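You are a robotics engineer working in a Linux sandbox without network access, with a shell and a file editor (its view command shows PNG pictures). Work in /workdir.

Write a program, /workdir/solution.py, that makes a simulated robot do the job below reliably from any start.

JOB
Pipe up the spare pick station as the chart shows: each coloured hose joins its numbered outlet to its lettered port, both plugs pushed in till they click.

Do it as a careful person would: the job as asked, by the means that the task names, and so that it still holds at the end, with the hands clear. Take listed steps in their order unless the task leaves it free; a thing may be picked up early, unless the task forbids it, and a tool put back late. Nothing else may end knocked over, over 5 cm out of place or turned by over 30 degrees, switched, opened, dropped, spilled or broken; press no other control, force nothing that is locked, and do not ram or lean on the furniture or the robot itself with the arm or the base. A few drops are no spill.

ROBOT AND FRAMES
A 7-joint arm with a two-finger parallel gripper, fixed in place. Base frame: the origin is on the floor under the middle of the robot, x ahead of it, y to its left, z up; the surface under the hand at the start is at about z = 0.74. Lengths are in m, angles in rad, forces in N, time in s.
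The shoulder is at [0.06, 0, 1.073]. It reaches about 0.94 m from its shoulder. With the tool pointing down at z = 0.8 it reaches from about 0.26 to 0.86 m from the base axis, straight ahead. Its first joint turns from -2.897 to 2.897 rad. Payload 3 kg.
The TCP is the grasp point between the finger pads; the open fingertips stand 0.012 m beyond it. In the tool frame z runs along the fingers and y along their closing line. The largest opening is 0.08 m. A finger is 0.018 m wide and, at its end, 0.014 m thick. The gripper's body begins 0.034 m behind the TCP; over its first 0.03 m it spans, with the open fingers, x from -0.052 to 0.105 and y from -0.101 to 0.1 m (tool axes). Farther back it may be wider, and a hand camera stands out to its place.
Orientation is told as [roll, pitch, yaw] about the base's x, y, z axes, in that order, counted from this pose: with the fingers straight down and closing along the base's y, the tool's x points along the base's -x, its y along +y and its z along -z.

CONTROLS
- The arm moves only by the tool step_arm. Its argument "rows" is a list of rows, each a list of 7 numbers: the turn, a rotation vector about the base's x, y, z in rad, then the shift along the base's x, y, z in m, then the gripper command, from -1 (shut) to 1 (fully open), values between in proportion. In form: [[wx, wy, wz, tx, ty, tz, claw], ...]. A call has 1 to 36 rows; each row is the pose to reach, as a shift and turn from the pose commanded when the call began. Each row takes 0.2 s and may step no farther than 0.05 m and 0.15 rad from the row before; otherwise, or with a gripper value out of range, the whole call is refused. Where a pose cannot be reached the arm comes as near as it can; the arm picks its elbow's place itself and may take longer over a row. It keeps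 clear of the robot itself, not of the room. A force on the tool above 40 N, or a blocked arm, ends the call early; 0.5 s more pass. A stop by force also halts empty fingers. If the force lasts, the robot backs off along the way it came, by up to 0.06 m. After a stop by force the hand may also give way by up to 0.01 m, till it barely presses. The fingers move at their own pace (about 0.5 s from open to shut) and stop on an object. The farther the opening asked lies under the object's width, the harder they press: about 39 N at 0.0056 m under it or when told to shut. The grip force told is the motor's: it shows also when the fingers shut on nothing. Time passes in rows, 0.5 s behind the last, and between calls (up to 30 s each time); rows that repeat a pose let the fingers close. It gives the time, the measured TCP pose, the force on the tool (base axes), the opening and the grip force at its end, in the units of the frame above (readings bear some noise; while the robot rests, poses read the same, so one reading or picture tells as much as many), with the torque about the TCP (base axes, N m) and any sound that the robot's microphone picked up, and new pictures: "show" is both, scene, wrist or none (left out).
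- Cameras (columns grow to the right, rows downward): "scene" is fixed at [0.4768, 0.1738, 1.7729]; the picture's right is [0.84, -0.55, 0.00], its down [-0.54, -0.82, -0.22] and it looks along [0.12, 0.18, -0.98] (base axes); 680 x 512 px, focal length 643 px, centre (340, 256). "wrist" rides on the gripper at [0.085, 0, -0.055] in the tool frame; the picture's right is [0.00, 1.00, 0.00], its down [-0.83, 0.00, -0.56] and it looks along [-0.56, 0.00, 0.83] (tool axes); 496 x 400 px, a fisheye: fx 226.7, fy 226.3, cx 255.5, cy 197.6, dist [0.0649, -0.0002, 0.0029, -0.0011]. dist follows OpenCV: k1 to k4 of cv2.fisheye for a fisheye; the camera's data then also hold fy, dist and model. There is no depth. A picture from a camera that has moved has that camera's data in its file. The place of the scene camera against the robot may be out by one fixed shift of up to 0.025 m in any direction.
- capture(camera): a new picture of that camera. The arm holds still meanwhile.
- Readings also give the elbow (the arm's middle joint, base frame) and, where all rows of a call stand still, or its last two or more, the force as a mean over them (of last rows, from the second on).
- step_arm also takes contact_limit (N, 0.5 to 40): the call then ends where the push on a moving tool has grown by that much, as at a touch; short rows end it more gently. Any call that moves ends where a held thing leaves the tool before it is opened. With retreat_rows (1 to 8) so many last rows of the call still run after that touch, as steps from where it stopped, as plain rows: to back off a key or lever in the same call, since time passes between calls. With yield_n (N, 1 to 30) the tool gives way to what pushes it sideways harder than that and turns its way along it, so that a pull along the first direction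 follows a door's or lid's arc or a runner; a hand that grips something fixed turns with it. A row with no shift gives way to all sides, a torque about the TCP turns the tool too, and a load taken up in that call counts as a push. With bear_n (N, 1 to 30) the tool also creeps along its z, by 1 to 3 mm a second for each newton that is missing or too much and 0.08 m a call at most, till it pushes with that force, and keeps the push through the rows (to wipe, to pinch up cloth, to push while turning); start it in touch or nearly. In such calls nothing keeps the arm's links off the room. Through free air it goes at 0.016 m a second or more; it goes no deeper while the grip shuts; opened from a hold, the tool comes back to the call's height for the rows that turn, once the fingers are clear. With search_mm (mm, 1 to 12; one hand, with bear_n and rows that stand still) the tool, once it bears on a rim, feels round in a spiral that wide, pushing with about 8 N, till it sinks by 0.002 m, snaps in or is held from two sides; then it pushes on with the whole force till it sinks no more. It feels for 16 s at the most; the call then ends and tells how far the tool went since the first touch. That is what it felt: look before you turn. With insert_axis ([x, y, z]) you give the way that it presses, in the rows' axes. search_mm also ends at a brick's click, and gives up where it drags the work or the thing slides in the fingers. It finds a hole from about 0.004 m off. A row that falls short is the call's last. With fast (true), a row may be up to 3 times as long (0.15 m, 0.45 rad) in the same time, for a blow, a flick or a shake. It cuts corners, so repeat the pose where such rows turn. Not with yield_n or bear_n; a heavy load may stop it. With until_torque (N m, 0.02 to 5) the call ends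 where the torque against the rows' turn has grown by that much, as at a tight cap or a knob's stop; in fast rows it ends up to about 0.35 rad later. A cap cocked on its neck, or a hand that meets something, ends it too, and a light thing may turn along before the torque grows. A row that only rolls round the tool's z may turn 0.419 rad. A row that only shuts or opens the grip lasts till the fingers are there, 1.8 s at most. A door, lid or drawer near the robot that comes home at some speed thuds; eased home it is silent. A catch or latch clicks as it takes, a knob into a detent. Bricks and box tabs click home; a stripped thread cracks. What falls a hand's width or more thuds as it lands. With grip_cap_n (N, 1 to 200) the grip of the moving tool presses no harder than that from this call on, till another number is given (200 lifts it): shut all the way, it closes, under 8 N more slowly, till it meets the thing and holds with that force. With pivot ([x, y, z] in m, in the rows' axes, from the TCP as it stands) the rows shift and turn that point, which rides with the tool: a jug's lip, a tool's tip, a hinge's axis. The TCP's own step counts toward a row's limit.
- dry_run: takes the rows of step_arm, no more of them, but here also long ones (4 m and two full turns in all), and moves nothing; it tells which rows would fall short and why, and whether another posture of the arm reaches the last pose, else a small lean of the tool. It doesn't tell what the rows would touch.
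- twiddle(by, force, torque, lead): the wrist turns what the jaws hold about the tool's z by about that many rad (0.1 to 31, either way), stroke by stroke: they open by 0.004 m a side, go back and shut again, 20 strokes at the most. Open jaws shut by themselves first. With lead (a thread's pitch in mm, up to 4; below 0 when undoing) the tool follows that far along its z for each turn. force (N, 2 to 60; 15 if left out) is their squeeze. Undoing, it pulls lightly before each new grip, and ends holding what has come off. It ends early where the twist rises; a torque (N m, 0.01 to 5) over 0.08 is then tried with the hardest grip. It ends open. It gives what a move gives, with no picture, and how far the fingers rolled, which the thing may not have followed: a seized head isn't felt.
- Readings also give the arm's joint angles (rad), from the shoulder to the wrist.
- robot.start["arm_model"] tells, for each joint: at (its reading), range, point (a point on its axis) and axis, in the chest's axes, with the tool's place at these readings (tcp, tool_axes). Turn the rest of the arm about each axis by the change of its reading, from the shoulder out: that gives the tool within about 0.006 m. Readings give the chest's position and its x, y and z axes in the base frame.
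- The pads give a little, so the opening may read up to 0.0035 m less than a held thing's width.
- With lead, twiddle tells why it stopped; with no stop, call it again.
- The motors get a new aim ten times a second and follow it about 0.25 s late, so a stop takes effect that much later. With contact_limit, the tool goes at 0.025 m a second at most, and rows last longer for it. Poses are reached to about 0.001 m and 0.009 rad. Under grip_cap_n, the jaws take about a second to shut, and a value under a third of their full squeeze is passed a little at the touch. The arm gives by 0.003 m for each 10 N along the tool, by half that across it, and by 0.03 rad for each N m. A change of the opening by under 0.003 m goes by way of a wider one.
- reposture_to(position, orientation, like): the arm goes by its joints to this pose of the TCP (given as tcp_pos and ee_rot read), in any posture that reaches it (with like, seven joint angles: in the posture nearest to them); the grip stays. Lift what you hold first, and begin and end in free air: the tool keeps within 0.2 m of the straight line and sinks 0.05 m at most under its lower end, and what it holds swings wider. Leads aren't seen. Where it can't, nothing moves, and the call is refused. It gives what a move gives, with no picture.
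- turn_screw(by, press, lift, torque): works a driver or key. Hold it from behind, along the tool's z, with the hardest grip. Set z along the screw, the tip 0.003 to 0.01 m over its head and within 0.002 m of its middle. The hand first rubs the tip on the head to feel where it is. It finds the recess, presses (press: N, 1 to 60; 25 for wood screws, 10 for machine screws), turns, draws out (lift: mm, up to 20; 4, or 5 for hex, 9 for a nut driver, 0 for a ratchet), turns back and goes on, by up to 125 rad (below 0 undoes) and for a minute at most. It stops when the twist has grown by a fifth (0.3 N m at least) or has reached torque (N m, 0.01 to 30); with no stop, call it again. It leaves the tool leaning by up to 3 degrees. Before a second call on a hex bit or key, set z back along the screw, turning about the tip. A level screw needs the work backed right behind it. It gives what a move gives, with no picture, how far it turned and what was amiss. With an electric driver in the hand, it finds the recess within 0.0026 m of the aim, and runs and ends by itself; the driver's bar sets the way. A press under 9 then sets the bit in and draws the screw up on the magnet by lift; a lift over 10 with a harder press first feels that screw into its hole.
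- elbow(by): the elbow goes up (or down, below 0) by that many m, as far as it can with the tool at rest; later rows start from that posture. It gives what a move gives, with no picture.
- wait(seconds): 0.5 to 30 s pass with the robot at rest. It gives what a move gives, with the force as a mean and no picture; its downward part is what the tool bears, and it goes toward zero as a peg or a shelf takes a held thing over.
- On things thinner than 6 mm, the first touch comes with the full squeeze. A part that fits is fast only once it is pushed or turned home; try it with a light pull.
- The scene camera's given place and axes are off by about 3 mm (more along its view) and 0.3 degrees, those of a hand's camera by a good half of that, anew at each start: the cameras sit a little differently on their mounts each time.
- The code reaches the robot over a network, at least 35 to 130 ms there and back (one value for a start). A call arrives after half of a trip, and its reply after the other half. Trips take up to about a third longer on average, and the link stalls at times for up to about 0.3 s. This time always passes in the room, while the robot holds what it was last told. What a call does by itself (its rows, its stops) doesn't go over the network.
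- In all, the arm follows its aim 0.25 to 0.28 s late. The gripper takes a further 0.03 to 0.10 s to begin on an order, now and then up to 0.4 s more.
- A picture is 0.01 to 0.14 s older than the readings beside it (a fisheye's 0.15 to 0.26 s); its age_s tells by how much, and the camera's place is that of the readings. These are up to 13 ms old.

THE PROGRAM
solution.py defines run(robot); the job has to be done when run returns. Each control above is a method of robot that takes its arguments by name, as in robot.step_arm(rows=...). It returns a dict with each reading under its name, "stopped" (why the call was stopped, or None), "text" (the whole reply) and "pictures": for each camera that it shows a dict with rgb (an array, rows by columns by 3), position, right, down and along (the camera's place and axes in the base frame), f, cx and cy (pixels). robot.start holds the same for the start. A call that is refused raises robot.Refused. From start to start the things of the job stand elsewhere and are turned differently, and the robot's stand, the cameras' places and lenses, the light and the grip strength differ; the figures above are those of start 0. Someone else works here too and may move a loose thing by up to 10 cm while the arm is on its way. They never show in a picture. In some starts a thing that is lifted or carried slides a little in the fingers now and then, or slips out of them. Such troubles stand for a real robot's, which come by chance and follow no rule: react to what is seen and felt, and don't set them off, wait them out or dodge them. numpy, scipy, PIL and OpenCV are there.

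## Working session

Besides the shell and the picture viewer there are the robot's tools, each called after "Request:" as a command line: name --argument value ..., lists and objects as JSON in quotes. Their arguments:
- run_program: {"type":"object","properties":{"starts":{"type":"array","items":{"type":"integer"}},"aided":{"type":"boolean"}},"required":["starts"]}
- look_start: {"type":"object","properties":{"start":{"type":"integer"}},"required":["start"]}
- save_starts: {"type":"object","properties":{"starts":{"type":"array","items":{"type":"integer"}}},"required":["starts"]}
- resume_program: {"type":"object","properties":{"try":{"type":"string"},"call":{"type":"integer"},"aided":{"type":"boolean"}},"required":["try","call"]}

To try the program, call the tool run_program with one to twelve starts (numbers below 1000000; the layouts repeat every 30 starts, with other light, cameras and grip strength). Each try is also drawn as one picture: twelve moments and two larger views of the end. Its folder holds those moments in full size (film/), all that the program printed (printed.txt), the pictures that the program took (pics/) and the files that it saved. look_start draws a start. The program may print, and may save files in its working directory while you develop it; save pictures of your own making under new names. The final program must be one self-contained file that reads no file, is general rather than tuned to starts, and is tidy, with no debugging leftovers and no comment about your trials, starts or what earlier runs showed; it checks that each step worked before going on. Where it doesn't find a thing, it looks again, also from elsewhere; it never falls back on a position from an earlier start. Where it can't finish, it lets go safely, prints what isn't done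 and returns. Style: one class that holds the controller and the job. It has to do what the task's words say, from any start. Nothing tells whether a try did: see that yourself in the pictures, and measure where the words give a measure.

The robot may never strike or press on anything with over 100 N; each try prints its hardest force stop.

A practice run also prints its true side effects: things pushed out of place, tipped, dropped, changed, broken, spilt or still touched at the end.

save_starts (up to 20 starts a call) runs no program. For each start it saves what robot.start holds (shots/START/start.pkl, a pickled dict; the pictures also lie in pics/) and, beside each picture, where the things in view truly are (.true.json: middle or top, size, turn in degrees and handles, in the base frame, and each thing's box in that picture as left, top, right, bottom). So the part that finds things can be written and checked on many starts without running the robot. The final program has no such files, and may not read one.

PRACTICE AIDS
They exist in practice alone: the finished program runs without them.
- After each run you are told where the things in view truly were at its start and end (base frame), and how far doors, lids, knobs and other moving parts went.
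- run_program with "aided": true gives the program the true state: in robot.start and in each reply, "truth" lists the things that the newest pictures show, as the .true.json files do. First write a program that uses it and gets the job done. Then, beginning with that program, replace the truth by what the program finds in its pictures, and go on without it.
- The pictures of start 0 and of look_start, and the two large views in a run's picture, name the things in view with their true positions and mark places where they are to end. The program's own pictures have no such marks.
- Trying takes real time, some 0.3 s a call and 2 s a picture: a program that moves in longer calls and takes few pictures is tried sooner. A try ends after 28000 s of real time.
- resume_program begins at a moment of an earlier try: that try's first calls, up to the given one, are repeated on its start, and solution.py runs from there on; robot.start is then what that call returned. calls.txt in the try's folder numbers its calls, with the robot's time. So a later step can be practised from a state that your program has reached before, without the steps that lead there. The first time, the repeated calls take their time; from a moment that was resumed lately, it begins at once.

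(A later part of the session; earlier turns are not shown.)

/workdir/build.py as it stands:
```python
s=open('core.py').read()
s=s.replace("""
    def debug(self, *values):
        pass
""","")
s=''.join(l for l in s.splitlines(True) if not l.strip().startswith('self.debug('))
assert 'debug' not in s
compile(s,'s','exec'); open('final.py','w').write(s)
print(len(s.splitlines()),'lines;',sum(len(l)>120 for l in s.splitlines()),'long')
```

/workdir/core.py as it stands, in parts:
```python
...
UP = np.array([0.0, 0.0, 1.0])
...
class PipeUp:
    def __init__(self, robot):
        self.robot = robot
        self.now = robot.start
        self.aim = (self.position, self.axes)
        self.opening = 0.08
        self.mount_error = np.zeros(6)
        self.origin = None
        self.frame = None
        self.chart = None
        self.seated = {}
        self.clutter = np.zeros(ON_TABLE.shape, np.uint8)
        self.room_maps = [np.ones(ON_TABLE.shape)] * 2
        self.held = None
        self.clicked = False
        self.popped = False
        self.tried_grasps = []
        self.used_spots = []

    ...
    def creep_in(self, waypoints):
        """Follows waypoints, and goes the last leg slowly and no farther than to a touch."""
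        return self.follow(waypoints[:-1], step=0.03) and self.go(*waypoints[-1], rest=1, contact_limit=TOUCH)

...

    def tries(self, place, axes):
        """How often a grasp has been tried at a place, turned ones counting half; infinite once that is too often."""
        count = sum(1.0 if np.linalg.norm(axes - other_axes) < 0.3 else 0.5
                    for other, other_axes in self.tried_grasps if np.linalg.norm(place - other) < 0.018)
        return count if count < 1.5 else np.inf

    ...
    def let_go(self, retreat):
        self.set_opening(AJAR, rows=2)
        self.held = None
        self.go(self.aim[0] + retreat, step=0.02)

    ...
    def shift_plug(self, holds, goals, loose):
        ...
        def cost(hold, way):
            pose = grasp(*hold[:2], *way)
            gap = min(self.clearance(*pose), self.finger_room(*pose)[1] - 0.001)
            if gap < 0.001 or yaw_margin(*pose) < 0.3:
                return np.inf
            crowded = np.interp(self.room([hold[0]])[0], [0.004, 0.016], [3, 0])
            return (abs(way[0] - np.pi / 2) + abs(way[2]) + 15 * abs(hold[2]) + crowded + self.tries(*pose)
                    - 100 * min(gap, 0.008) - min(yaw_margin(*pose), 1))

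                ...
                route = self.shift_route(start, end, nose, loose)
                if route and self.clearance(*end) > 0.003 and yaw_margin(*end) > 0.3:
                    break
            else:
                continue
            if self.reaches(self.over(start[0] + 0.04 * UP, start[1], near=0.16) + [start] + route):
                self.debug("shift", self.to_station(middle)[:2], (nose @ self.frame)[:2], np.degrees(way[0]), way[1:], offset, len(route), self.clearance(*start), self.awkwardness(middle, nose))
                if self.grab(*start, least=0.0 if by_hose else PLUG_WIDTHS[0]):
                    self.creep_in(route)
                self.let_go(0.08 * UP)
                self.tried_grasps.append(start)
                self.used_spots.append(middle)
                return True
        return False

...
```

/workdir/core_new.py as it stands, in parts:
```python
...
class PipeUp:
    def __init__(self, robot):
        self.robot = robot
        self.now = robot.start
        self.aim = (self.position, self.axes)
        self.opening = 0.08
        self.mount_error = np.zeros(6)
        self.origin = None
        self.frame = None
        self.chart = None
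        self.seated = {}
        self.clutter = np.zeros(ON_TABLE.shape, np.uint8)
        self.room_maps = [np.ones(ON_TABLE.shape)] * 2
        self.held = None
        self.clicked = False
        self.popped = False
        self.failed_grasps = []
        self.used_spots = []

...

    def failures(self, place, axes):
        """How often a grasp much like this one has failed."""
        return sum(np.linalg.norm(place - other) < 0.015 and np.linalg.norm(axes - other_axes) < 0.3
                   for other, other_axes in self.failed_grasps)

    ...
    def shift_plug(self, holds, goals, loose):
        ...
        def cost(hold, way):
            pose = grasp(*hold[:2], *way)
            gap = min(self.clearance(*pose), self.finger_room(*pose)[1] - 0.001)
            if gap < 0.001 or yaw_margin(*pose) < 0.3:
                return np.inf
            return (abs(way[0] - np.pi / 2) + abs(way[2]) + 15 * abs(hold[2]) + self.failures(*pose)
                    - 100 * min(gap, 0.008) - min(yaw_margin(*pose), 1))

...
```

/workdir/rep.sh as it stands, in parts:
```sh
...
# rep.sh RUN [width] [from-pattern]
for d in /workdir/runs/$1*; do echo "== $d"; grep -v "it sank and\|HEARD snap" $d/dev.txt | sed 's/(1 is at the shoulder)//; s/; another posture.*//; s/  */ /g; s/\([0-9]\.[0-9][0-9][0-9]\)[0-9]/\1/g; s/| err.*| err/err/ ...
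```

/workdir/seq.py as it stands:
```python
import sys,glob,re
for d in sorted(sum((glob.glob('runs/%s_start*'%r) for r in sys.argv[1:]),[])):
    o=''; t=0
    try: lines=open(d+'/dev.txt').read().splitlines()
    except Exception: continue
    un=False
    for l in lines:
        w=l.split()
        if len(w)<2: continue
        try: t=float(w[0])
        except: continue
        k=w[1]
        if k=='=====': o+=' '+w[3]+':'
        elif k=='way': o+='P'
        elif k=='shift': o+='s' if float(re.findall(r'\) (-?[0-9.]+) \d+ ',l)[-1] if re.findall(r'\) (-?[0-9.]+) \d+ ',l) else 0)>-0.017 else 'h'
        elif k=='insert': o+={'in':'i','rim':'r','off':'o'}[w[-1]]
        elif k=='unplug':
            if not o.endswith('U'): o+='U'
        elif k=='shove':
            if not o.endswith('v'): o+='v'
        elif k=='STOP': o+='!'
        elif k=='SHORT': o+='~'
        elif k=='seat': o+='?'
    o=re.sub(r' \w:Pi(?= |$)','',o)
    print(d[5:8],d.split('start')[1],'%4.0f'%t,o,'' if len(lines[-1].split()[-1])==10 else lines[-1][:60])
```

```bash
cd /workdir && python3 - <<'EOF'
s=open('/workdir/core.py').read()
def rep(a,b,n=1):
    global s
    assert s.count(a)==n,(a,s.count(a))
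    s=s.replace(a,b)
rep('''                    self.creep_in(route)
                self.let_go(0.08 * UP)
                self.tried_grasps.append(start)
''','''                    self.creep_in(route)
                else:
                    self.tried_grasps.append(start)
                self.let_go(0.08 * UP)
''')
s=s.replace('tried_grasps','failed_grasps').replace('def tries(','def failures(').replace('self.tries(','self.failures(')
rep('"""How often a grasp has been tried at a place, turned ones counting half; infinite once that is too often."""','"""How often a grasp has failed at a place, turned ones counting half; infinite once that is too often."""')
open('/workdir/core.py','w').write(s)
EOF
python3 build.py; for s in 117:"red 2" 108:"black C" 91:"red A"; do n=${s%%:*}; k=${s#*:}; echo "--- $n $k"; awk -v k="===== $k" 'index($0,k){f=1;next} /=====/{f=0} f{print}' runs/039_start$n/dev.txt | grep -v " dry \| try \|pull\|back\|eased\|insert\|ways" | cut -c1-150 | head -16; done
```

```text
1245 lines; 0 long
--- 117 red 2
 143.3 plugs red -0.2400 0.0300 ()
 153.7 plugs red 0.2400 0.0300 (([0.32  0.197] [0.158 0.987]) ([ 0.271 -0.078] [-0.171 -0.985]))
 163.6 measure red | err [ 2.2 -1.1 -0.2] yaw 0.1 z 0.7458 pitch 0.0 lk 0.98 | err [ 2.2 -1.1 -0.4] yaw 0.0 z 0.7457 pitch -1.9 lk 0.98
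 163.6 way 44.0000 0.0000 0.0104 0.1091
 171.0 flat True -0.0006 [-1.1   0.17  2.56]
 171.8 gauge red -0.0019 0.8830 off 0.7 True true shift [-3.6 -0.1 -0.2] w 0.0101 tilt 91
 174.6 lean 45 1 170
 188.4 gauge red -0.0019 0.4628 off 0.3 True true shift [-1.1  0.6 -1.2] w 0.0100 tilt 16
 192.2 press 3/0.3[0 0 6]
 195.4 press 3/0.2[-2  0  7]
 198.5 press 3/0.6[-1 -1  6]
 205.1 press 3/1.1[ 1 -1  4] 6/4.0[3 3 2] 8/6.6[3 3 3] 11/9.5[3 3 2]
 225.6 plugs red -0.2400 0.0300 (([-0.242  0.082] [-0.656 -0.755]) ([-0.198  0.027] [-0.948 -0.318]))
 233.5 measure red | err [ 1.6  0.2 -1.2] yaw -15.3 z 0.7458 pitch 0.0 lk 0.95 | err [2.2 0.1 0.6] yaw -15.6 z 0.7473 pitch 7.1 lk 0.97
 233.5 way 44.0000 7.4275 0.0086 0.0884
 241.2 flat True -0.0007 [-0.06  0.49  1.71]
--- 108 black C
 873.4 plugs black 0.2400 0.0300 (([ 0.222 -0.089] [ 0.968 -0.252]))
 881.4 measure black | err [ 1.4 -1.  -0.9] yaw 0.3 z 0.7461 pitch 0.0 lk 0.80 | err [ 1.4 -0.8 -0.1] yaw -1.6 z 0.7474 pitch -11.8 lk 0.87
 881.4 measure black | err [ 2.9  0.7 -0.9] yaw -0.1 z 0.7461 pitch 0.0 lk 0.69 | err [3.  0.8 0.4] yaw -0.3 z 0.7470 pitch 7.6 lk 0.71
 881.4 way 51.0000 20.3577 0.0127 0.1412
 889.7 flat False -0.0005 [-0.08  0.07  0.04]
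 890.5 gauge black 0.0021 0.8856 off 0.0 True true shift [ 2.6 -0.5 -1.4] w 0.0103 tilt 89
 894.1 lean 285 0 0
 903.9 gauge black -0.0004 0.9786 off 0.0 True true shift [ 0.4 -0.5 -1.2] w 0.0103 tilt 12
 908.2 press 3/-0.1[-1 -1 12]
 921.2 press 3/2.9[ 0 -2  2] 6/4.6[ 0 -2  2] 8/7.4[ 0 -3  2] 11/9.6[ 1 -2  6] 14/9.7[-1 -3 16] 18/10.0[-1 -4 24] 20/11.6[-3 -1 29]
 942.1 plugs black 0.2400 0.0300 (([ 0.261 -0.017] [0.921 0.391]))
 948.8 measure black | err [ 1.3 -1.  -1.9] yaw 7.2 z 0.7461 pitch 0.0 lk 0.84 | err [ 1.3 -0.7 -0.2] yaw 4.9 z 0.7484 pitch -13.8 lk 0.94
 948.8 measure black | err [ 2.7  1.  -1.9] yaw 7.7 z 0.7461 pitch 0.0 lk 0.63 | err [2.3 0.7 0.7] yaw 7.0 z 0.7485 pitch 4.9 lk 0.74
 948.8 way 51.0000 0.0000 0.0387 0.1466
 956.5 flat False 0.0011 [-0.06 -0.09  0.07]
 957.4 gauge black -0.0006 0.9673 off -0.0 True true shift [-0.9  0.3  0. ] w 0.0107 tilt 76
--- 91 red A
 218.4 plugs red -0.2400 0.0300 (([-0.231 -0.006] [-0.953  0.304]))
 223.3 measure red | err [ 1.5  0.9 -2.4] yaw -21.6 z 0.7456 pitch 0.0 lk 0.90 | err [ 1.8  1.  -0.3] yaw -20.2 z 0.7484 pitch -14.9 lk 0.97
 223.3 way 44.0000 0.0000 0.0079 0.1079
 230.0 flat False 0.0000 [-0.11 -0.03  0.49]
 230.8 gauge red 0.0024 0.7577 off -0.4 True true shift [ 2.3 -0.5  1.2] w 0.0100 tilt 89
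 234.0 lean 320 0 0
 248.0 gauge red -0.0001 0.4790 off 0.3 True true shift [0.1 0.6 1.2] w 0.0099 tilt 14
 252.0 press 3/1.0[-2  1  5]
 255.1 press 3/0.9[0 0 7]
 258.2 press 3/1.5[0 1 5]
 261.4 press 3/0.8[-1  0  7]
 273.6 press 3/1.7[0 1 1] 6/4.0[-2  1  6] 8/4.8[-3 -2 10] 11/5.3[-2 -3 14] 14/6.4[-3 -1 22] 18/8.5[-4 -2 24] 20/10.4[-3 -1 25]
 297.1 plugs red -0.2400 0.0300 (([-0.227  0.033] [-0.74  -0.673]))
 305.7 measure red | err [ 1.5  0.1 -2.4] yaw 11.9 z 0.7456 pitch 0.0 lk 0.93 | err [ 1.4  0.1 -0.7] yaw 12.0 z 0.7481 pitch -18.5 lk 0.98
 305.7 way 51.0000 6.6790 0.0137 0.1060
 311.7 flat False 0.0004 [-0.13 -0.06  0.52]
```

Request:
run_program --starts '[109,139,121,122,123,124,125,126,127,128,129,130]' --aided true

```text
start 109: the program ran to its end; ended at 767 s after 498 calls; force stops 0; side effects: none; picture: runs/040_start109/film.png
truly, at the start (base frame, m): blue air hose middle [0.342, 0.422, 0.743]; blue hose plug middle [0.436, 0.527, 0.746], turned -40.0 degrees; blue hose plug middle [0.254, 0.311, 0.746], turned -40.0 degrees; red air hose middle [0.69, -0.021, 0.743]; red hose plug middle [0.776, 0.092, 0.746], turned -40.0 degrees; red hose plug middle [0.596, -0.126, 0.746], turned -40.0 degrees; green air hose middle [0.237, 0.445, 0.743]; green hose plug middle [0.334, 0.548, 0.746], turned -41.0 degrees; green hose plug middle [0.148, 0.335, 0.746], turned -41.0 degrees; yellow air hose middle [0.616, 0.079, 0.743]; yellow hose plug middle [0.685, 0.203, 0.746], turned -31.0 degrees; yellow hose plug middle [0.54, -0.04, 0.746], turned -31.0 degrees; black air hose middle [0.275, 0.411, 0.743]; black hose plug middle [0.376, 0.509, 0.746], turned -44.0 degrees; black hose plug middle [0.18, 0.306, 0.746], turned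 -44.0 degrees; piping chart middle [0.687, 0.424, 0.873], turned -49.0 degrees
truly, at the end (base frame, m): blue air hose middle [0.369, 0.262, 0.861]; blue hose plug middle [0.352, 0.204, 0.806], turned -111.0 degrees; blue hose plug middle [0.42, 0.278, 0.809], turned 112.0 degrees; red air hose middle [0.363, 0.25, 0.868]; red hose plug middle [0.313, 0.243, 0.807], turned -154.0 degrees; red hose plug middle [0.447, 0.25, 0.809], turned 112.0 degrees; green air hose middle [0.452, 0.151, 0.852]; green hose plug middle [0.476, 0.221, 0.808], turned 24.0 degrees; green hose plug middle [0.483, 0.073, 0.802], turned 8.0 degrees; yellow air hose middle [0.482, 0.162, 0.876]; yellow hose plug middle [0.504, 0.193, 0.808], turned -69.0 degrees; yellow hose plug middle [0.455, 0.101, 0.802], turned -8.0 degrees; black air hose middle [0.47, 0.136, 0.85]; black hose plug middle [0.405, 0.151, 0.8], turned 128.0 degrees; black hose plug middle [0.532, 0.165, 0.809], turned 112.0 degrees
All five hoses are plugged in at both ends.

start 139: the program ran to its end; ended at 834 s after 561 calls; force stops 0; side effects: none; picture: runs/040_start139/film.png
truly, at the start (base frame, m): blue air hose middle [0.342, 0.422, 0.743]; blue hose plug middle [0.436, 0.527, 0.746], turned -40.0 degrees; blue hose plug middle [0.254, 0.311, 0.746], turned -40.0 degrees; red air hose middle [0.69, -0.021, 0.743]; red hose plug middle [0.776, 0.092, 0.746], turned -40.0 degrees; red hose plug middle [0.596, -0.126, 0.746], turned -40.0 degrees; green air hose middle [0.237, 0.445, 0.743]; green hose plug middle [0.334, 0.548, 0.746], turned -41.0 degrees; green hose plug middle [0.148, 0.335, 0.746], turned -41.0 degrees; yellow air hose middle [0.616, 0.079,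 0.743]; yellow hose plug middle [0.685, 0.203, 0.746], turned -31.0 degrees; yellow hose plug middle [0.54, -0.04, 0.746], turned -31.0 degrees; black air hose middle [0.275, 0.411, 0.743]; black hose plug middle [0.376, 0.509, 0.746], turned -44.0 degrees; black hose plug middle [0.18, 0.306, 0.746], turned -44.0 degrees; piping chart middle [0.687, 0.424, 0.873], turned -49.0 degrees
truly, at the end (base frame, m): blue air hose middle [0.358, 0.263, 0.855]; blue hose plug middle [0.352, 0.204, 0.806], turned -120.0 degrees; blue hose plug middle [0.419, 0.278, 0.809], turned 115.0 degrees; red air hose middle [0.379, 0.257, 0.877]; red hose plug middle [0.313, 0.243, 0.806], turned -151.0 degrees; red hose plug middle [0.447, 0.25, 0.809], turned 111.0 degrees; green air hose middle [0.449, 0.148, 0.839]; green hose plug middle [0.475, 0.221, 0.809], turned 11.0 degrees; green hose plug middle [0.483, 0.073, 0.802], turned 8.0 degrees; yellow air hose middle [0.473, 0.171, 0.869]; yellow hose plug middle [0.504, 0.193, 0.808], turned -69.0 degrees; yellow hose plug middle [0.455, 0.102, 0.802], turned -8.0 degrees; black air hose middle [0.459, 0.168, 0.868]; black hose plug middle [0.405, 0.151, 0.8], turned 128.0 degrees; black hose plug middle [0.532, 0.165, 0.809], turned 112.0 degrees
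All five hoses are plugged in at both ends.

start 121: the program ran to its end; ended at 1404 s after 1287 calls; force stops 0; side effects: none; picture: runs/040_start121/film.png
truly, at the start (base frame, m): blue air hose middle [0.407, 0.547, 0.743]; blue hose plug middle [0.504, 0.65, 0.746], turned -42.0 degrees; blue hose plug middle [0.316, 0.438, 0.746], turned -42.0 degrees; red air hose middle [0.774, 0.149, 0.743]; red hose plug middle [0.89, 0.23, 0.746], turned -57.0 degrees; red hose plug middle [0.653, 0.077, 0.746], turned -57.0 degrees; green air hose middle [0.38, 0.666, 0.743]; green hose plug middle [0.482, 0.764, 0.746], turned -45.0 degrees; green hose plug middle [0.284, 0.562, 0.746], turned -45.0 degrees; yellow air hose middle [0.698, 0.224, 0.743]; yellow hose plug middle [0.796, 0.326, 0.746], turned -46.0 degrees; yellow hose plug middle [0.594, 0.128, 0.746], turned -46.0 degrees; black air hose middle [0.435, 0.617, 0.743]; black hose plug middle [0.535, 0.718, 0.746], turned -43.0 degrees; black hose plug middle [0.343, 0.51, 0.746], turned -43.0 degrees
truly, at the end (base frame, m): blue air hose middle [0.47, 0.443, 0.848]; blue hose plug middle [0.458, 0.381, 0.806], turned -130.0 degrees; blue hose plug middle [0.526, 0.455, 0.808], turned 113.0 degrees; red air hose middle [0.487, 0.455, 0.856]; red hose plug middle [0.419, 0.42, 0.806], turned -152.0 degrees; red hose plug middle [0.554, 0.426, 0.808], turned 112.0 degrees; green air hose middle [0.563, 0.321, 0.825]; green hose plug middle [0.582, 0.398, 0.809], turned 13.0 degrees; green hose plug middle [0.589, 0.249, 0.802], turned 6.0 degrees; yellow air hose middle [0.553, 0.323, 0.83]; yellow hose plug middle [0.561, 0.278, 0.802], turned 35.0 degrees; yellow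 hose plug middle [0.61, 0.37, 0.808], turned -135.0 degrees; black air hose middle [0.577, 0.323, 0.817]; black hose plug middle [0.512, 0.328, 0.8], turned 82.0 degrees; black hose plug middle [0.639, 0.342, 0.808], turned 101.0 degrees
All five hoses are plugged in at both ends.

start 122: the program ran to its end; ended at 701 s after 456 calls; force stops 0; side effects: none; picture: runs/040_start122/film.png
truly, at the start (base frame, m): blue air hose middle [0.305, 0.445, 0.743]; blue hose plug middle [0.412, 0.538, 0.746], turned -47.0 degrees; blue hose plug middle [0.205, 0.345, 0.746], turned -47.0 degrees; red air hose middle [0.746, 0.161, 0.743]; red hose plug middle [0.811, 0.287, 0.746], turned -29.0 degrees; red hose plug middle [0.672, 0.04, 0.746], turned -29.0 degrees; green air hose middle [0.233, 0.512, 0.743]; green hose plug middle [0.343, 0.602, 0.746], turned -49.0 degrees; green hose plug middle [0.129, 0.416, 0.746], turned -49.0 degrees; yellow air hose middle [0.605, 0.145, 0.743]; yellow hose plug middle [0.698, 0.252, 0.746], turned -43.0 degrees; yellow hose plug middle [0.506, 0.044, 0.746], turned -43.0 degrees; black air hose middle [0.283, 0.489, 0.743]; black hose plug middle [0.38, 0.592, 0.746], turned -41.0 degrees; black hose plug middle [0.193, 0.38, 0.746], turned -41.0 degrees; folded teal t-shirt middle [0.044, 0.748, 0.788], turned -45.0 degrees
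truly, at the end (base frame, m): blue air hose middle [0.36, 0.333, 0.858]; blue hose plug middle [0.352, 0.274, 0.806], turned -129.0 degrees; blue hose plug middle [0.419, 0.349, 0.809], turned 112.0 degrees; red air hose middle [0.376, 0.345, 0.863]; red hose plug middle [0.313, 0.313, 0.806], turned -130.0 degrees; red hose plug middle [0.447, 0.32, 0.808], turned 112.0 degrees; green air hose middle [0.456, 0.223, 0.859]; green hose plug middle [0.475, 0.292, 0.808], turned 23.0 degrees; green hose plug middle [0.483, 0.144, 0.802], turned 8.0 degrees; yellow air hose middle [0.483, 0.233, 0.876]; yellow hose plug middle [0.504, 0.264, 0.808], turned -68.0 degrees; yellow hose plug middle [0.455, 0.172, 0.802], turned -9.0 degrees; black air hose middle [0.463, 0.209, 0.868]; black hose plug middle [0.405, 0.222, 0.8], turned 122.0 degrees; black hose plug middle [0.532, 0.236, 0.808], turned 113.0 degrees
All five hoses are plugged in at both ends.

start 123: the program ran to its end; ended at 860 s after 577 calls; force stops 0; side effects: none; picture: runs/040_start123/film.png
truly, at the start (base frame, m): blue air hose middle [0.372, 0.508, 0.743]; blue hose plug middle [0.479, 0.601, 0.746], turned -47.0 degrees; blue hose plug middle [0.271, 0.409, 0.746], turned -47.0 degrees; red air hose middle [0.744, 0.153, 0.743]; red hose plug middle [0.829, 0.267, 0.746], turned -39.0 degrees; red hose plug middle [0.651, 0.046, 0.746], turned -39.0 degrees; green air hose middle [0.428, 0.66, 0.743]; green hose plug middle [0.543, 0.742, 0.746], turned -53.0 degrees; green hose plug middle [0.319, 0.57, 0.746], turned -53.0 degrees; yellow air hose middle [0.702, 0.197, 0.743]; yellow hose plug middle [0.789, 0.309, 0.746], turned -40.0 degrees; yellow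 hose plug middle [0.608, 0.092, 0.746], turned -40.0 degrees; black air hose middle [0.421, 0.581, 0.743]; black hose plug middle [0.54, 0.658, 0.746], turned -55.0 degrees; black hose plug middle [0.307, 0.497, 0.746], turned -55.0 degrees; folded teal t-shirt middle [0.115, 0.818, 0.788], turned -45.0 degrees
truly, at the end (base frame, m): blue air hose middle [0.427, 0.406, 0.841]; blue hose plug middle [0.423, 0.345, 0.807], turned -112.0 degrees; blue hose plug middle [0.49, 0.419, 0.808], turned 112.0 degrees; red air hose middle [0.441, 0.417, 0.841]; red hose plug middle [0.384, 0.384, 0.806], turned -156.0 degrees; red hose plug middle [0.518, 0.391, 0.808], turned 112.0 degrees; green air hose middle [0.524, 0.294, 0.848]; green hose plug middle [0.546, 0.363, 0.809], turned 13.0 degrees; green hose plug middle [0.554, 0.214, 0.802], turned 8.0 degrees; yellow air hose middle [0.544, 0.316, 0.858]; yellow hose plug middle [0.575, 0.335, 0.808], turned -69.0 degrees; yellow hose plug middle [0.526, 0.243, 0.802], turned -8.0 degrees; black air hose middle [0.535, 0.324, 0.864]; black hose plug middle [0.476, 0.292, 0.8], turned 127.0 degrees; black hose plug middle [0.603, 0.306, 0.808], turned 113.0 degrees
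All five hoses are plugged in at both ends.

start 124: the program ran to its end; ended at 807 s after 515 calls; force stops 0; side effects: none; picture: runs/040_start124/film.png
truly, at the start (base frame, m): blue air hose middle [0.343, 0.573, 0.743]; blue hose plug middle [0.454, 0.661, 0.746], turned -50.0 degrees; blue hose plug middle [0.239, 0.477, 0.746], turned -49.0 degrees; red air hose middle [0.716, 0.142, 0.743]; red hose plug middle [0.825, 0.232, 0.746], turned -53.0 degrees; red hose plug middle [0.6, 0.06, 0.746], turned -53.0 degrees; green air hose middle [0.228, 0.602, 0.743]; green hose plug middle [0.333, 0.698, 0.746], turned -46.0 degrees; green hose plug middle [0.13, 0.5, 0.746], turned -46.0 degrees; yellow air hose middle [0.635, 0.19, 0.743]; yellow hose plug middle [0.738, 0.287, 0.746], turned -49.0 degrees; yellow hose plug middle [0.526, 0.1, 0.746], turned -49.0 degrees; black air hose middle [0.291, 0.492, 0.743]; black hose plug middle [0.401, 0.58, 0.746], turned -53.0 degrees; black hose plug middle [0.198, 0.387, 0.746], turned -40.0 degrees
truly, at the end (base frame, m): blue air hose middle [0.359, 0.407, 0.853]; blue hose plug middle [0.352, 0.346, 0.806], turned -138.0 degrees; blue hose plug middle [0.419, 0.419, 0.808], turned 112.0 degrees; red air hose middle [0.374, 0.419, 0.859]; red hose plug middle [0.313, 0.384, 0.806], turned -105.0 degrees; red hose plug middle [0.448, 0.391, 0.808], turned 112.0 degrees; green air hose middle [0.453, 0.293, 0.844]; green hose plug middle [0.475, 0.363, 0.808], turned 23.0 degrees; green hose plug middle [0.483, 0.214, 0.803], turned 7.0 degrees; yellow air hose middle [0.465, 0.305, 0.821]; yellow hose plug middle [0.504, 0.334, 0.808], turned -68.0 degrees; yellow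 hose plug middle [0.455, 0.243, 0.802], turned -8.0 degrees; black air hose middle [0.465, 0.308, 0.875]; black hose plug middle [0.406, 0.293, 0.8], turned 128.0 degrees; black hose plug middle [0.532, 0.306, 0.808], turned 112.0 degrees
All five hoses are plugged in at both ends.

start 125: the program ran to its end; ended at 878 s after 610 calls; force stops 0; side effects: none; picture: runs/040_start125/film.png
truly, at the start (base frame, m): blue air hose middle [0.345, 0.383, 0.743]; blue hose plug middle [0.463, 0.462, 0.746], turned -54.0 degrees; blue hose plug middle [0.233, 0.297, 0.746], turned -54.0 degrees; red air hose middle [0.648, 0.07, 0.743]; red hose plug middle [0.691, 0.204, 0.746], turned -23.0 degrees; red hose plug middle [0.597, -0.062, 0.746], turned -21.0 degrees; green air hose middle [0.263, 0.497, 0.743]; green hose plug middle [0.364, 0.597, 0.746], turned -43.0 degrees; green hose plug middle [0.169, 0.391, 0.746], turned -43.0 degrees; yellow air hose middle [0.676, 0.046, 0.744]; yellow hose plug middle [0.783, 0.132, 0.746], turned -41.0 degrees; yellow hose plug middle [0.544, 0.008, 0.746], turned -81.0 degrees; black air hose middle [0.254, 0.413, 0.743]; black hose plug middle [0.374, 0.488, 0.746], turned -56.0 degrees; black hose plug middle [0.14, 0.33, 0.746], turned -56.0 degrees; folded teal t-shirt middle [0.044, 0.677, 0.788], turned -45.0 degrees
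truly, at the end (base frame, m): blue air hose middle [0.356, 0.265, 0.846]; blue hose plug middle [0.352, 0.204, 0.806], turned -113.0 degrees; blue hose plug middle [0.419, 0.278, 0.808], turned 113.0 degrees; red air hose middle [0.374, 0.277, 0.844]; red hose plug middle [0.313, 0.242, 0.806], turned -153.0 degrees; red hose plug middle [0.448, 0.25, 0.808], turned 111.0 degrees; green air hose middle [0.453, 0.154, 0.854]; green hose plug middle [0.476, 0.221, 0.809], turned -25.0 degrees; green hose plug middle [0.483, 0.073, 0.802], turned 9.0 degrees; yellow air hose middle [0.457, 0.167, 0.859]; yellow hose plug middle [0.504, 0.193, 0.808], turned 65.0 degrees; yellow hose plug middle [0.455, 0.101, 0.802], turned -98.0 degrees; black air hose middle [0.458, 0.18, 0.85]; black hose plug middle [0.405, 0.15, 0.8], turned 128.0 degrees; black hose plug middle [0.532, 0.165, 0.808], turned 112.0 degrees
All five hoses are plugged in at both ends.

start 126: the program ran to its end; ended at 665 s after 439 calls; force stops 0; side effects: none; picture: runs/040_start126/film.png
truly, at the start (base frame, m): blue air hose middle [0.39, 0.462, 0.743]; blue hose plug middle [0.492, 0.561, 0.746], turned -44.0 degrees; blue hose plug middle [0.296, 0.357, 0.746], turned -44.0 degrees; red air hose middle [0.762, 0.033, 0.743]; red hose plug middle [0.862, 0.133, 0.746], turned -47.0 degrees; red hose plug middle [0.655, -0.06, 0.746], turned -47.0 degrees; green air hose middle [0.335, 0.564, 0.743]; green hose plug middle [0.439, 0.661, 0.746], turned -45.0 degrees; green hose plug middle [0.239, 0.461, 0.746], turned -45.0 degrees; yellow air hose middle [0.725, 0.162, 0.743]; yellow hose plug middle [0.803, 0.28, 0.746], turned -36.0 degrees; yellow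 hose plug middle [0.638, 0.05, 0.746], turned -36.0 degrees; black air hose middle [0.335, 0.488, 0.743]; black hose plug middle [0.446, 0.576, 0.746], turned -50.0 degrees; black hose plug middle [0.23, 0.394, 0.746], turned -50.0 degrees; control box middle [0.788, -0.152, 0.765], turned -48.0 degrees
truly, at the end (base frame, m): blue air hose middle [0.429, 0.331, 0.859]; blue hose plug middle [0.423, 0.274, 0.806], turned -114.0 degrees; blue hose plug middle [0.49, 0.348, 0.808], turned 110.0 degrees; red air hose middle [0.449, 0.336, 0.873]; red hose plug middle [0.384, 0.314, 0.806], turned -148.0 degrees; red hose plug middle [0.518, 0.32, 0.808], turned 111.0 degrees; green air hose middle [0.521, 0.22, 0.848]; green hose plug middle [0.546, 0.292, 0.809], turned 24.0 degrees; green hose plug middle [0.554, 0.144, 0.802], turned 7.0 degrees; yellow air hose middle [0.552, 0.234, 0.876]; yellow hose plug middle [0.574, 0.264, 0.809], turned -50.0 degrees; yellow hose plug middle [0.525, 0.172, 0.802], turned -7.0 degrees; black air hose middle [0.545, 0.207, 0.85]; black hose plug middle [0.476, 0.222, 0.8], turned 128.0 degrees; black hose plug middle [0.603, 0.235, 0.808], turned 112.0 degrees
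All five hoses are plugged in at both ends.

start 127: the program ran to its end; ended at 949 s after 663 calls; force stops 0; side effects: none; picture: runs/040_start127/film.png
truly, at the start (base frame, m): blue air hose middle [0.386, 0.371, 0.743]; blue hose plug middle [0.479, 0.477, 0.746], turned -39.0 degrees; blue hose plug middle [0.3, 0.259, 0.746], turned -39.0 degrees; red air hose middle [0.764, -0.021, 0.743]; red hose plug middle [0.834, 0.102, 0.746], turned -32.0 degrees; red hose plug middle [0.685, -0.138, 0.746], turned -32.0 degrees; green air hose middle [0.382, 0.493, 0.743]; green hose plug middle [0.504, 0.564, 0.746], turned -58.0 degrees; green hose plug middle [0.264, 0.415, 0.746], turned -58.0 degrees; yellow air hose middle [0.679, 0.089, 0.743]; yellow hose plug middle [0.76, 0.205, 0.746], turned -37.0 degrees; yellow hose plug middle [0.589, -0.021, 0.746], turned -37.0 degrees; black air hose middle [0.322, 0.438, 0.743]; black hose plug middle [0.445, 0.509, 0.746], turned -58.0 degrees; black hose plug middle [0.205, 0.359, 0.746], turned -58.0 degrees
truly, at the end (base frame, m): blue air hose middle [0.43, 0.259, 0.861]; blue hose plug middle [0.423, 0.204, 0.806], turned -155.0 degrees; blue hose plug middle [0.49, 0.278, 0.809], turned 114.0 degrees; red air hose middle [0.447, 0.259, 0.876]; red hose plug middle [0.519, 0.25, 0.809], turned -69.0 degrees; red hose plug middle [0.384, 0.243, 0.806], turned 39.0 degrees; green air hose middle [0.522, 0.149, 0.852]; green hose plug middle [0.547, 0.221, 0.808], turned 25.0 degrees; green hose plug middle [0.554, 0.073, 0.802], turned 8.0 degrees; yellow air hose middle [0.558, 0.159, 0.876]; yellow hose plug middle [0.575, 0.193, 0.808], turned -64.0 degrees; yellow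 hose plug middle [0.526, 0.101, 0.802], turned -7.0 degrees; black air hose middle [0.54, 0.131, 0.864]; black hose plug middle [0.477, 0.151, 0.801], turned 80.0 degrees; black hose plug middle [0.603, 0.165, 0.808], turned -175.0 degrees
All five hoses are plugged in at both ends.

start 128: the program ran to its end; ended at 930 s after 606 calls; force stops 0; side effects: none; picture: runs/040_start128/film.png
truly, at the start (base frame, m): blue air hose middle [0.334, 0.316, 0.743]; blue hose plug middle [0.436, 0.415, 0.746], turned -44.0 degrees; blue hose plug middle [0.24, 0.211, 0.746], turned -44.0 degrees; red air hose middle [0.716, -0.065, 0.743]; red hose plug middle [0.796, 0.051, 0.746], turned -37.0 degrees; red hose plug middle [0.627, -0.176, 0.746], turned -37.0 degrees; green air hose middle [0.284, 0.419, 0.743]; green hose plug middle [0.397, 0.504, 0.746], turned -51.0 degrees; green hose plug middle [0.177, 0.326, 0.746], turned -51.0 degrees; yellow air hose middle [0.63, 0.035, 0.743]; yellow hose plug middle [0.721, 0.144, 0.746], turned -41.0 degrees; yellow hose plug middle [0.533, -0.068, 0.746], turned -41.0 degrees; black air hose middle [0.295, 0.366, 0.743]; black hose plug middle [0.403, 0.458, 0.746], turned -47.0 degrees; black hose plug middle [0.194, 0.267, 0.746], turned -48.0 degrees
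truly, at the end (base frame, m): blue air hose middle [0.394, 0.223, 0.862]; blue hose plug middle [0.388, 0.168, 0.806], turned -127.0 degrees; blue hose plug middle [0.454, 0.243, 0.808], turned 112.0 degrees; red air hose middle [0.411, 0.221, 0.876]; red hose plug middle [0.483, 0.214, 0.809], turned -69.0 degrees; red hose plug middle [0.349, 0.207, 0.806], turned 52.0 degrees; green air hose middle [0.489, 0.117, 0.846]; green hose plug middle [0.511, 0.186, 0.808], turned 18.0 degrees; green hose plug middle [0.518, 0.038, 0.803], turned 8.0 degrees; yellow air hose middle [0.505, 0.139, 0.857]; yellow hose plug middle [0.539, 0.158, 0.808], turned -67.0 degrees; yellow hose plug middle [0.49, 0.066, 0.802], turned -7.0 degrees; black air hose middle [0.497, 0.146, 0.866]; black hose plug middle [0.441, 0.115, 0.801], turned 128.0 degrees; black hose plug middle [0.567, 0.129, 0.808], turned 113.0 degrees
All five hoses are plugged in at both ends.

start 129: the program ran to its end; ended at 764 s after 491 calls; force stops 0; side effects: none; picture: runs/040_start129/film.png
truly, at the start (base frame, m): blue air hose middle [0.298, 0.363, 0.743]; blue hose plug middle [0.405, 0.456, 0.746], turned -47.0 degrees; blue hose plug middle [0.197, 0.264, 0.746], turned -47.0 degrees; red air hose middle [0.703, 0.017, 0.743]; red hose plug middle [0.77, 0.142, 0.746], turned -30.0 degrees; red hose plug middle [0.628, -0.103, 0.746], turned -30.0 degrees; green air hose middle [0.233, 0.441, 0.743]; green hose plug middle [0.329, 0.545, 0.746], turned -41.0 degrees; green hose plug middle [0.144, 0.331, 0.746], turned -41.0 degrees; yellow air hose middle [0.651, 0.102, 0.743]; yellow hose plug middle [0.755, 0.198, 0.746], turned -49.0 degrees;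 yellow hose plug middle [0.54, 0.013, 0.746], turned -49.0 degrees; black air hose middle [0.309, 0.475, 0.743]; black hose plug middle [0.415, 0.569, 0.746], turned -46.0 degrees; black hose plug middle [0.209, 0.374, 0.746], turned -47.0 degrees; control box middle [0.718, -0.223, 0.765], turned -48.0 degrees
truly, at the end (base frame, m): blue air hose middle [0.36, 0.257, 0.861]; blue hose plug middle [0.352, 0.203, 0.806], turned -117.0 degrees; blue hose plug middle [0.42, 0.278, 0.809], turned 112.0 degrees; red air hose middle [0.379, 0.263, 0.874]; red hose plug middle [0.313, 0.243, 0.806], turned -149.0 degrees; red hose plug middle [0.447, 0.25, 0.808], turned 111.0 degrees; green air hose middle [0.454, 0.149, 0.856]; green hose plug middle [0.476, 0.221, 0.808], turned 22.0 degrees; green hose plug middle [0.483, 0.073, 0.803], turned 7.0 degrees; yellow air hose middle [0.491, 0.155, 0.876]; yellow hose plug middle [0.505, 0.193, 0.808], turned -25.0 degrees; yellow hose plug middle [0.455, 0.101, 0.802], turned -8.0 degrees; black air hose middle [0.462, 0.141, 0.87]; black hose plug middle [0.406, 0.151, 0.8], turned 130.0 degrees; black hose plug middle [0.532, 0.165, 0.808], turned 113.0 degrees
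All five hoses are plugged in at both ends.

start 130: the program ran to its end; ended at 701 s after 456 calls; force stops 0; side effects: none; picture: runs/040_start130/film.png
truly, at the start (base frame, m): blue air hose middle [0.279, 0.476, 0.743]; blue hose plug middle [0.391, 0.563, 0.746], turned -50.0 degrees; blue hose plug middle [0.174, 0.381, 0.746], turned -50.0 degrees; red air hose middle [0.655, 0.12, 0.743]; red hose plug middle [0.773, 0.198, 0.746], turned -58.0 degrees; red hose plug middle [0.531, 0.05, 0.746], turned -58.0 degrees; green air hose middle [0.221, 0.566, 0.743]; green hose plug middle [0.314, 0.673, 0.746], turned -39.0 degrees; green hose plug middle [0.136, 0.453, 0.746], turned -39.0 degrees; yellow air hose middle [0.672, 0.232, 0.743]; yellow hose plug middle [0.769, 0.335, 0.746], turned -45.0 degrees; yellow hose plug middle [0.568, 0.136, 0.746], turned -45.0 degrees; black air hose middle [0.236, 0.514, 0.743]; black hose plug middle [0.336, 0.615, 0.746], turned -43.0 degrees; black hose plug middle [0.143, 0.408, 0.746], turned -43.0 degrees; control box middle [0.682, -0.117, 0.765], turned -48.0 degrees
truly, at the end (base frame, m): blue air hose middle [0.323, 0.369, 0.858]; blue hose plug middle [0.317, 0.31, 0.806], turned -116.0 degrees; blue hose plug middle [0.384, 0.384, 0.808], turned 112.0 degrees; red air hose middle [0.342, 0.375, 0.869]; red hose plug middle [0.278, 0.349, 0.806], turned -107.0 degrees; red hose plug middle [0.412, 0.356, 0.808], turned 112.0 degrees; green air hose middle [0.423, 0.257, 0.865]; green hose plug middle [0.44, 0.327, 0.809], turned 22.0 degrees; green hose plug middle [0.448, 0.179, 0.802], turned 8.0 degrees; yellow air hose middle [0.45, 0.261, 0.878]; yellow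 hose plug middle [0.468, 0.299, 0.808], turned -23.0 degrees; yellow hose plug middle [0.419, 0.208, 0.802], turned -7.0 degrees; black air hose middle [0.43, 0.242, 0.867]; black hose plug middle [0.37, 0.257, 0.8], turned 130.0 degrees; black hose plug middle [0.497, 0.271, 0.808], turned 113.0 degrees
All five hoses are plugged in at both ends.
```

```bash
cd /workdir && cp core.py core_v12.py && python3 seq.py 040; grep "leant\|STOP\|REFUSED\|Trace" runs/040*/dev.txt | cut -c6-140; awk '/===== green E/{f=1} f{print}' runs/040_start121/dev.txt | grep -v " dry \| try \|pull\|back\|eased\|insert\|unplug\|HEARD\|flat\|plugs.*()$" | sed 's/| err.*| err/err/; s/true shift//' | cut -c1-130 | head -75
```

```text
040 109  764  A:PsPiv D:sPi 4:PPrri C:sPi 
040 121 1401  1:sPi A:hPi 3:Pi~ 4:PosPrrrriv~????????Uro D:Piv 4:hPrri C:PrrrrivUi~ 
040 122  698  1:sPi D:sPi 4:PPi 
040 123  857  1:sPi A:hPi D:sPi 3:hPrri C:sPi 
040 124  804  E:sPi 3:hPrri 5:sPi 
040 125  875  A:sPi B:PPrri D:hPi E:sPi C:sPi 
040 126  662  E:sPi 4:Prri 
040 127  946  1:sPi 2:~Pi D:sPi E:sPrri 3:PPi 5:sP~Pi C:Prriv 
040 128  927  1:sPi D:sPi E:sPrri 3:hPi 4:PPi 5:Prri C:ssPi 
040 129  761  1:sPi D:sPi 4:Pri 
040 130  698  1:sPi 
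040 139  832  1:Pri 2:Pri D:sPi E:hPi 3:hPi 5:Pri C:sPri 
 441.9 ===== green E
 455.2 plugs green -0.2400 0.0300 (([-0.329  0.236] [-0.319  0.948]) ([-0.292 -0.04 ] [-0.139 -0.99 ]))
 465.9 measure green err [ 1.6 -0.6 -0.4] yaw 0.0 z 0.7458 pitch -4.6 lk 0.97
 465.9 ways (0.5200 0.4400 0.7000 0.9400)
 465.9 way 44.0000 -7.4275 0.0104 0.1089
 474.7 gauge green -0.0006 0.8198 off 0.1 True  [-1.6 -0.5  0.1] w 0.0100 tilt 90
 477.6 lean 300 1 -11
 491.3 gauge green -0.0009 0.5141 off 0.0 True  [-1. -0. -0.] w 0.0101 tilt 1
 502.5 press 3/1.9[3 2 1] 6/3.1[ 2 -1  4] 8/5.3[0 0 6] 11/6.2[-1 -1 11] 14/9.3[-1 -2 12] 18/11.4[-1 -2 14]snap
 512.0 ===== green 3
 515.9 plugs green 0.2400 0.0300 (([0.238 0.017] [ 0.948 -0.32 ]))
 521.3 measure green err [ 0.7  0.4 -0.3] yaw -0.0 z 0.7458 pitch -1.7 lk 0.96
 521.3 ways (1.2400 1.4900 1.3900)
 521.3 way 51.0000 7.4275 0.0074 0.0178
 530.1 gauge green -0.0021 0.7027 off -0.3 True  [-1.7 -0.2  0.5] w 0.0102 tilt 90
 532.8 lean 35 0 0
 540.4 gauge green 0.0004 0.4080 off -0.1 True  [0.4 0.3 0.9] w 0.0102 tilt 1
 551.8 press 3/2.7[1 2 1] 6/3.2[2 1 4] 8/5.5[ 0 -1  6] 11/5.9[ 0 -1  9] 14/7.1[ 1 -1 15] 18/9.9[-1  1 12]snap
 557.5    SHORT 0.0327 0.0035 [ 0.37  1.41  0.35  0.51  0.22  1.94 -2.41] 
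 560.3 ===== yellow 4
 585.1 plugs yellow 0.1000 0.1300 (([0.138 0.143] [0.915 0.404]))
 589.5 measure yellow err [ 0.4 -0.1 -1.3] yaw -17.4 z 0.7475 pitch -17.6 lk 0.95
 589.5 ways (0.5500 0.8300 1.4400 1.2500)
 589.5 way 51.0000 0.0000 0.0071 0.0348
 597.8 gauge yellow -0.0006 0.6486 off -0.1 True  [-0.5 -0.2  0.4] w 0.0109 tilt 73
 602.2 lean 30 0 0
 608.6 gauge yellow -0.0001 0.5005 off -0.1 True  [-0.2  0.4 -0.4] w 0.0108 tilt 1
 618.2    KEY ((out of reach, approached as far as the arm can row 1 (row 1: the arm is stretched; short by 0.004 m and 0.0))
 622.6 press 3/2.6[0 2 2] 6/3.4[0 1 4] 8/5.7[1 3 6] 11/6.1[ 1 -1  8] 14/6.1[2 0 7] 18/6.8[ 0 -1 13] 20/7.2[-1  0 15]
 636.7 plugs yellow 0.2400 0.0300 (([0.207 0.002] [ 0.797 -0.604]) ([0.167 0.03 ] [-0.824  0.566]))
 641.6 measure yellow err [0.7 0.  0.1] yaw 8.3 z 0.7465 pitch -10.0 lk 0.97
 641.6 ways ()
 641.6 shift [ 0.28  -0.043] [0.999 0.035] 90.0000 (False 0) 0 4 0.0115 0.2018
 658.2 plugs yellow 0.2400 0.0300 (([ 0.237 -0.027] [ 0.741 -0.672]))
 665.5 measure yellow err [ 0.3 -0.  -0.6] yaw -73.4 z 0.7481 pitch -16.6 lk 0.97
 665.5 ways (0.8400 1.1000 0.6800 1.3600 0.5200 1.4300 0.7600 1.5100 0.8200 1.9100 1.0600)
 665.5 way 51.0000 13.5261 0.0177 0.0595
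 673.6 gauge yellow 0.0019 0.8036 off 0.2 True  [2.2 0.4 0.4] w 0.0099 tilt 81
 676.1 lean 30 0 0
 684.2 gauge yellow -0.0001 0.4659 off -0.2 True  [ 1.1  0.1 -0.2] w 0.0099 tilt 9
 688.5 press 3/0.3[ 1 -1  6]
 693.3 press 3/-0.1[-1 -1  4] 6/-0.1[ 0 -1  7]
 696.6 press 3/0.5[0 0 5]
 700.3 press 3/0.1[-3 -1  7]
 714.0 press 3/2.0[1 2 3] 6/2.9[0 0 5] 8/4.2[0 0 7] 11/5.0[-1 -1 12] 14/6.1[ 0 -3 18] 18/7.0[-1 -1 21] 20/8.7[ 1  0 23]
 722.8 shove 0.0050 0.0276 [ 0.106 -0.502  9.78 ] 0.0027
 726.9    SHORT 0.0227 0.0000 [ 0.23  1.42  0.62  0.49  0.    1.96 -2.31] 
 748.7 seat 1 (0.5341 0.7557 0.0621)
 748.7 seat 2 (0.7304 0.8722 0.2950)
 748.7 seat A (0.5295 0.8899 0.8319)
 748.7 seat B (0.3922 0.7496 0.5572)
 748.7 seat D (0.9673 0.9073 0.5719)
 748.7 seat E (0.3774 0.7197 0.3401)
 748.7 seat 3 (0.8748 0.8049 0.6094)
 748.7 seat 4 (0.0000 0.0033 0.0095)
 759.7 gauge yellow -0.0009 0.6637 off 0.2 True  [-0.9 -0.4  0.8] w 0.0102 tilt 4
 767.6 lean 285 1 14
 779.6 gauge yellow -0.0011 0.4840 off 0.3 True  [ 0.2 -0.3 -1.1] w 0.0102 tilt 19
 783.5 press 3/-0.1[-1  0  6]
 795.2 press 3/1.2[ 0 -2  4] 6/5.8[ 0 -4  1] 8/7.7[ 1 -3  2] 11/9.2[ 0 -4  6] 14/9.2[-1 -4 13] 18/9.5[-1 -5 20] 20/9.5[ 0 -4 25]
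 812.1 ===== yellow D
 817.4 plugs yellow 0.2400 0.0300 (([0.214 0.101] [ 0.883 -0.47 ]) ([0.183 0.016] [-0.977 -0.213]))
 829.2 measure yellow err [-0.  -0.1 -1. ] yaw -31.8 z 0.7477 pitch -16.9 lk 0.98
 829.2 ways (0.9200)
 829.2 way 44.0000 0.0000 0.0037 0.0691
 845.1 gauge yellow -0.0004 0.6618 off -0.1 True  [-0.6 -0.   1.5] w 0.0103 tilt 79
 847.5 lean 285 1 14
 860.6 gauge yellow 0.0001 0.5330 off 0.5 True  [0.4 0.1 0.8] w 0.0103 tilt 7
 872.9 press 3/2.2[-1  1  3] 6/3.9[-1  0  4] 8/5.4[-2  0  6] 11/6.5[-2 -1 12] 14/7.1[-1 -1 18] 18/8.2[-1 -2 23] 20/12.3[ 0 -2 21]
 882.0 shove 0.0050 0.0280 [-0.403  0.615 11.72 ] 0.0033
 883.2 shove 0.0075 0.0275 [-0.035  0.53  16.17 ] 0.0035
 884.4 shove 0.0100 0.0263 [ 0.332 -0.417 18.78 ] 0.0035
 885.9 shove 0.0125 0.0259 [ 0.453 -0.792 24.31 ] 0.0035
 887.1 shove 0.0150 0.0240 [-1.032  2.051 25.74 ] 0.0035
 898.3 ===== yellow 4
```

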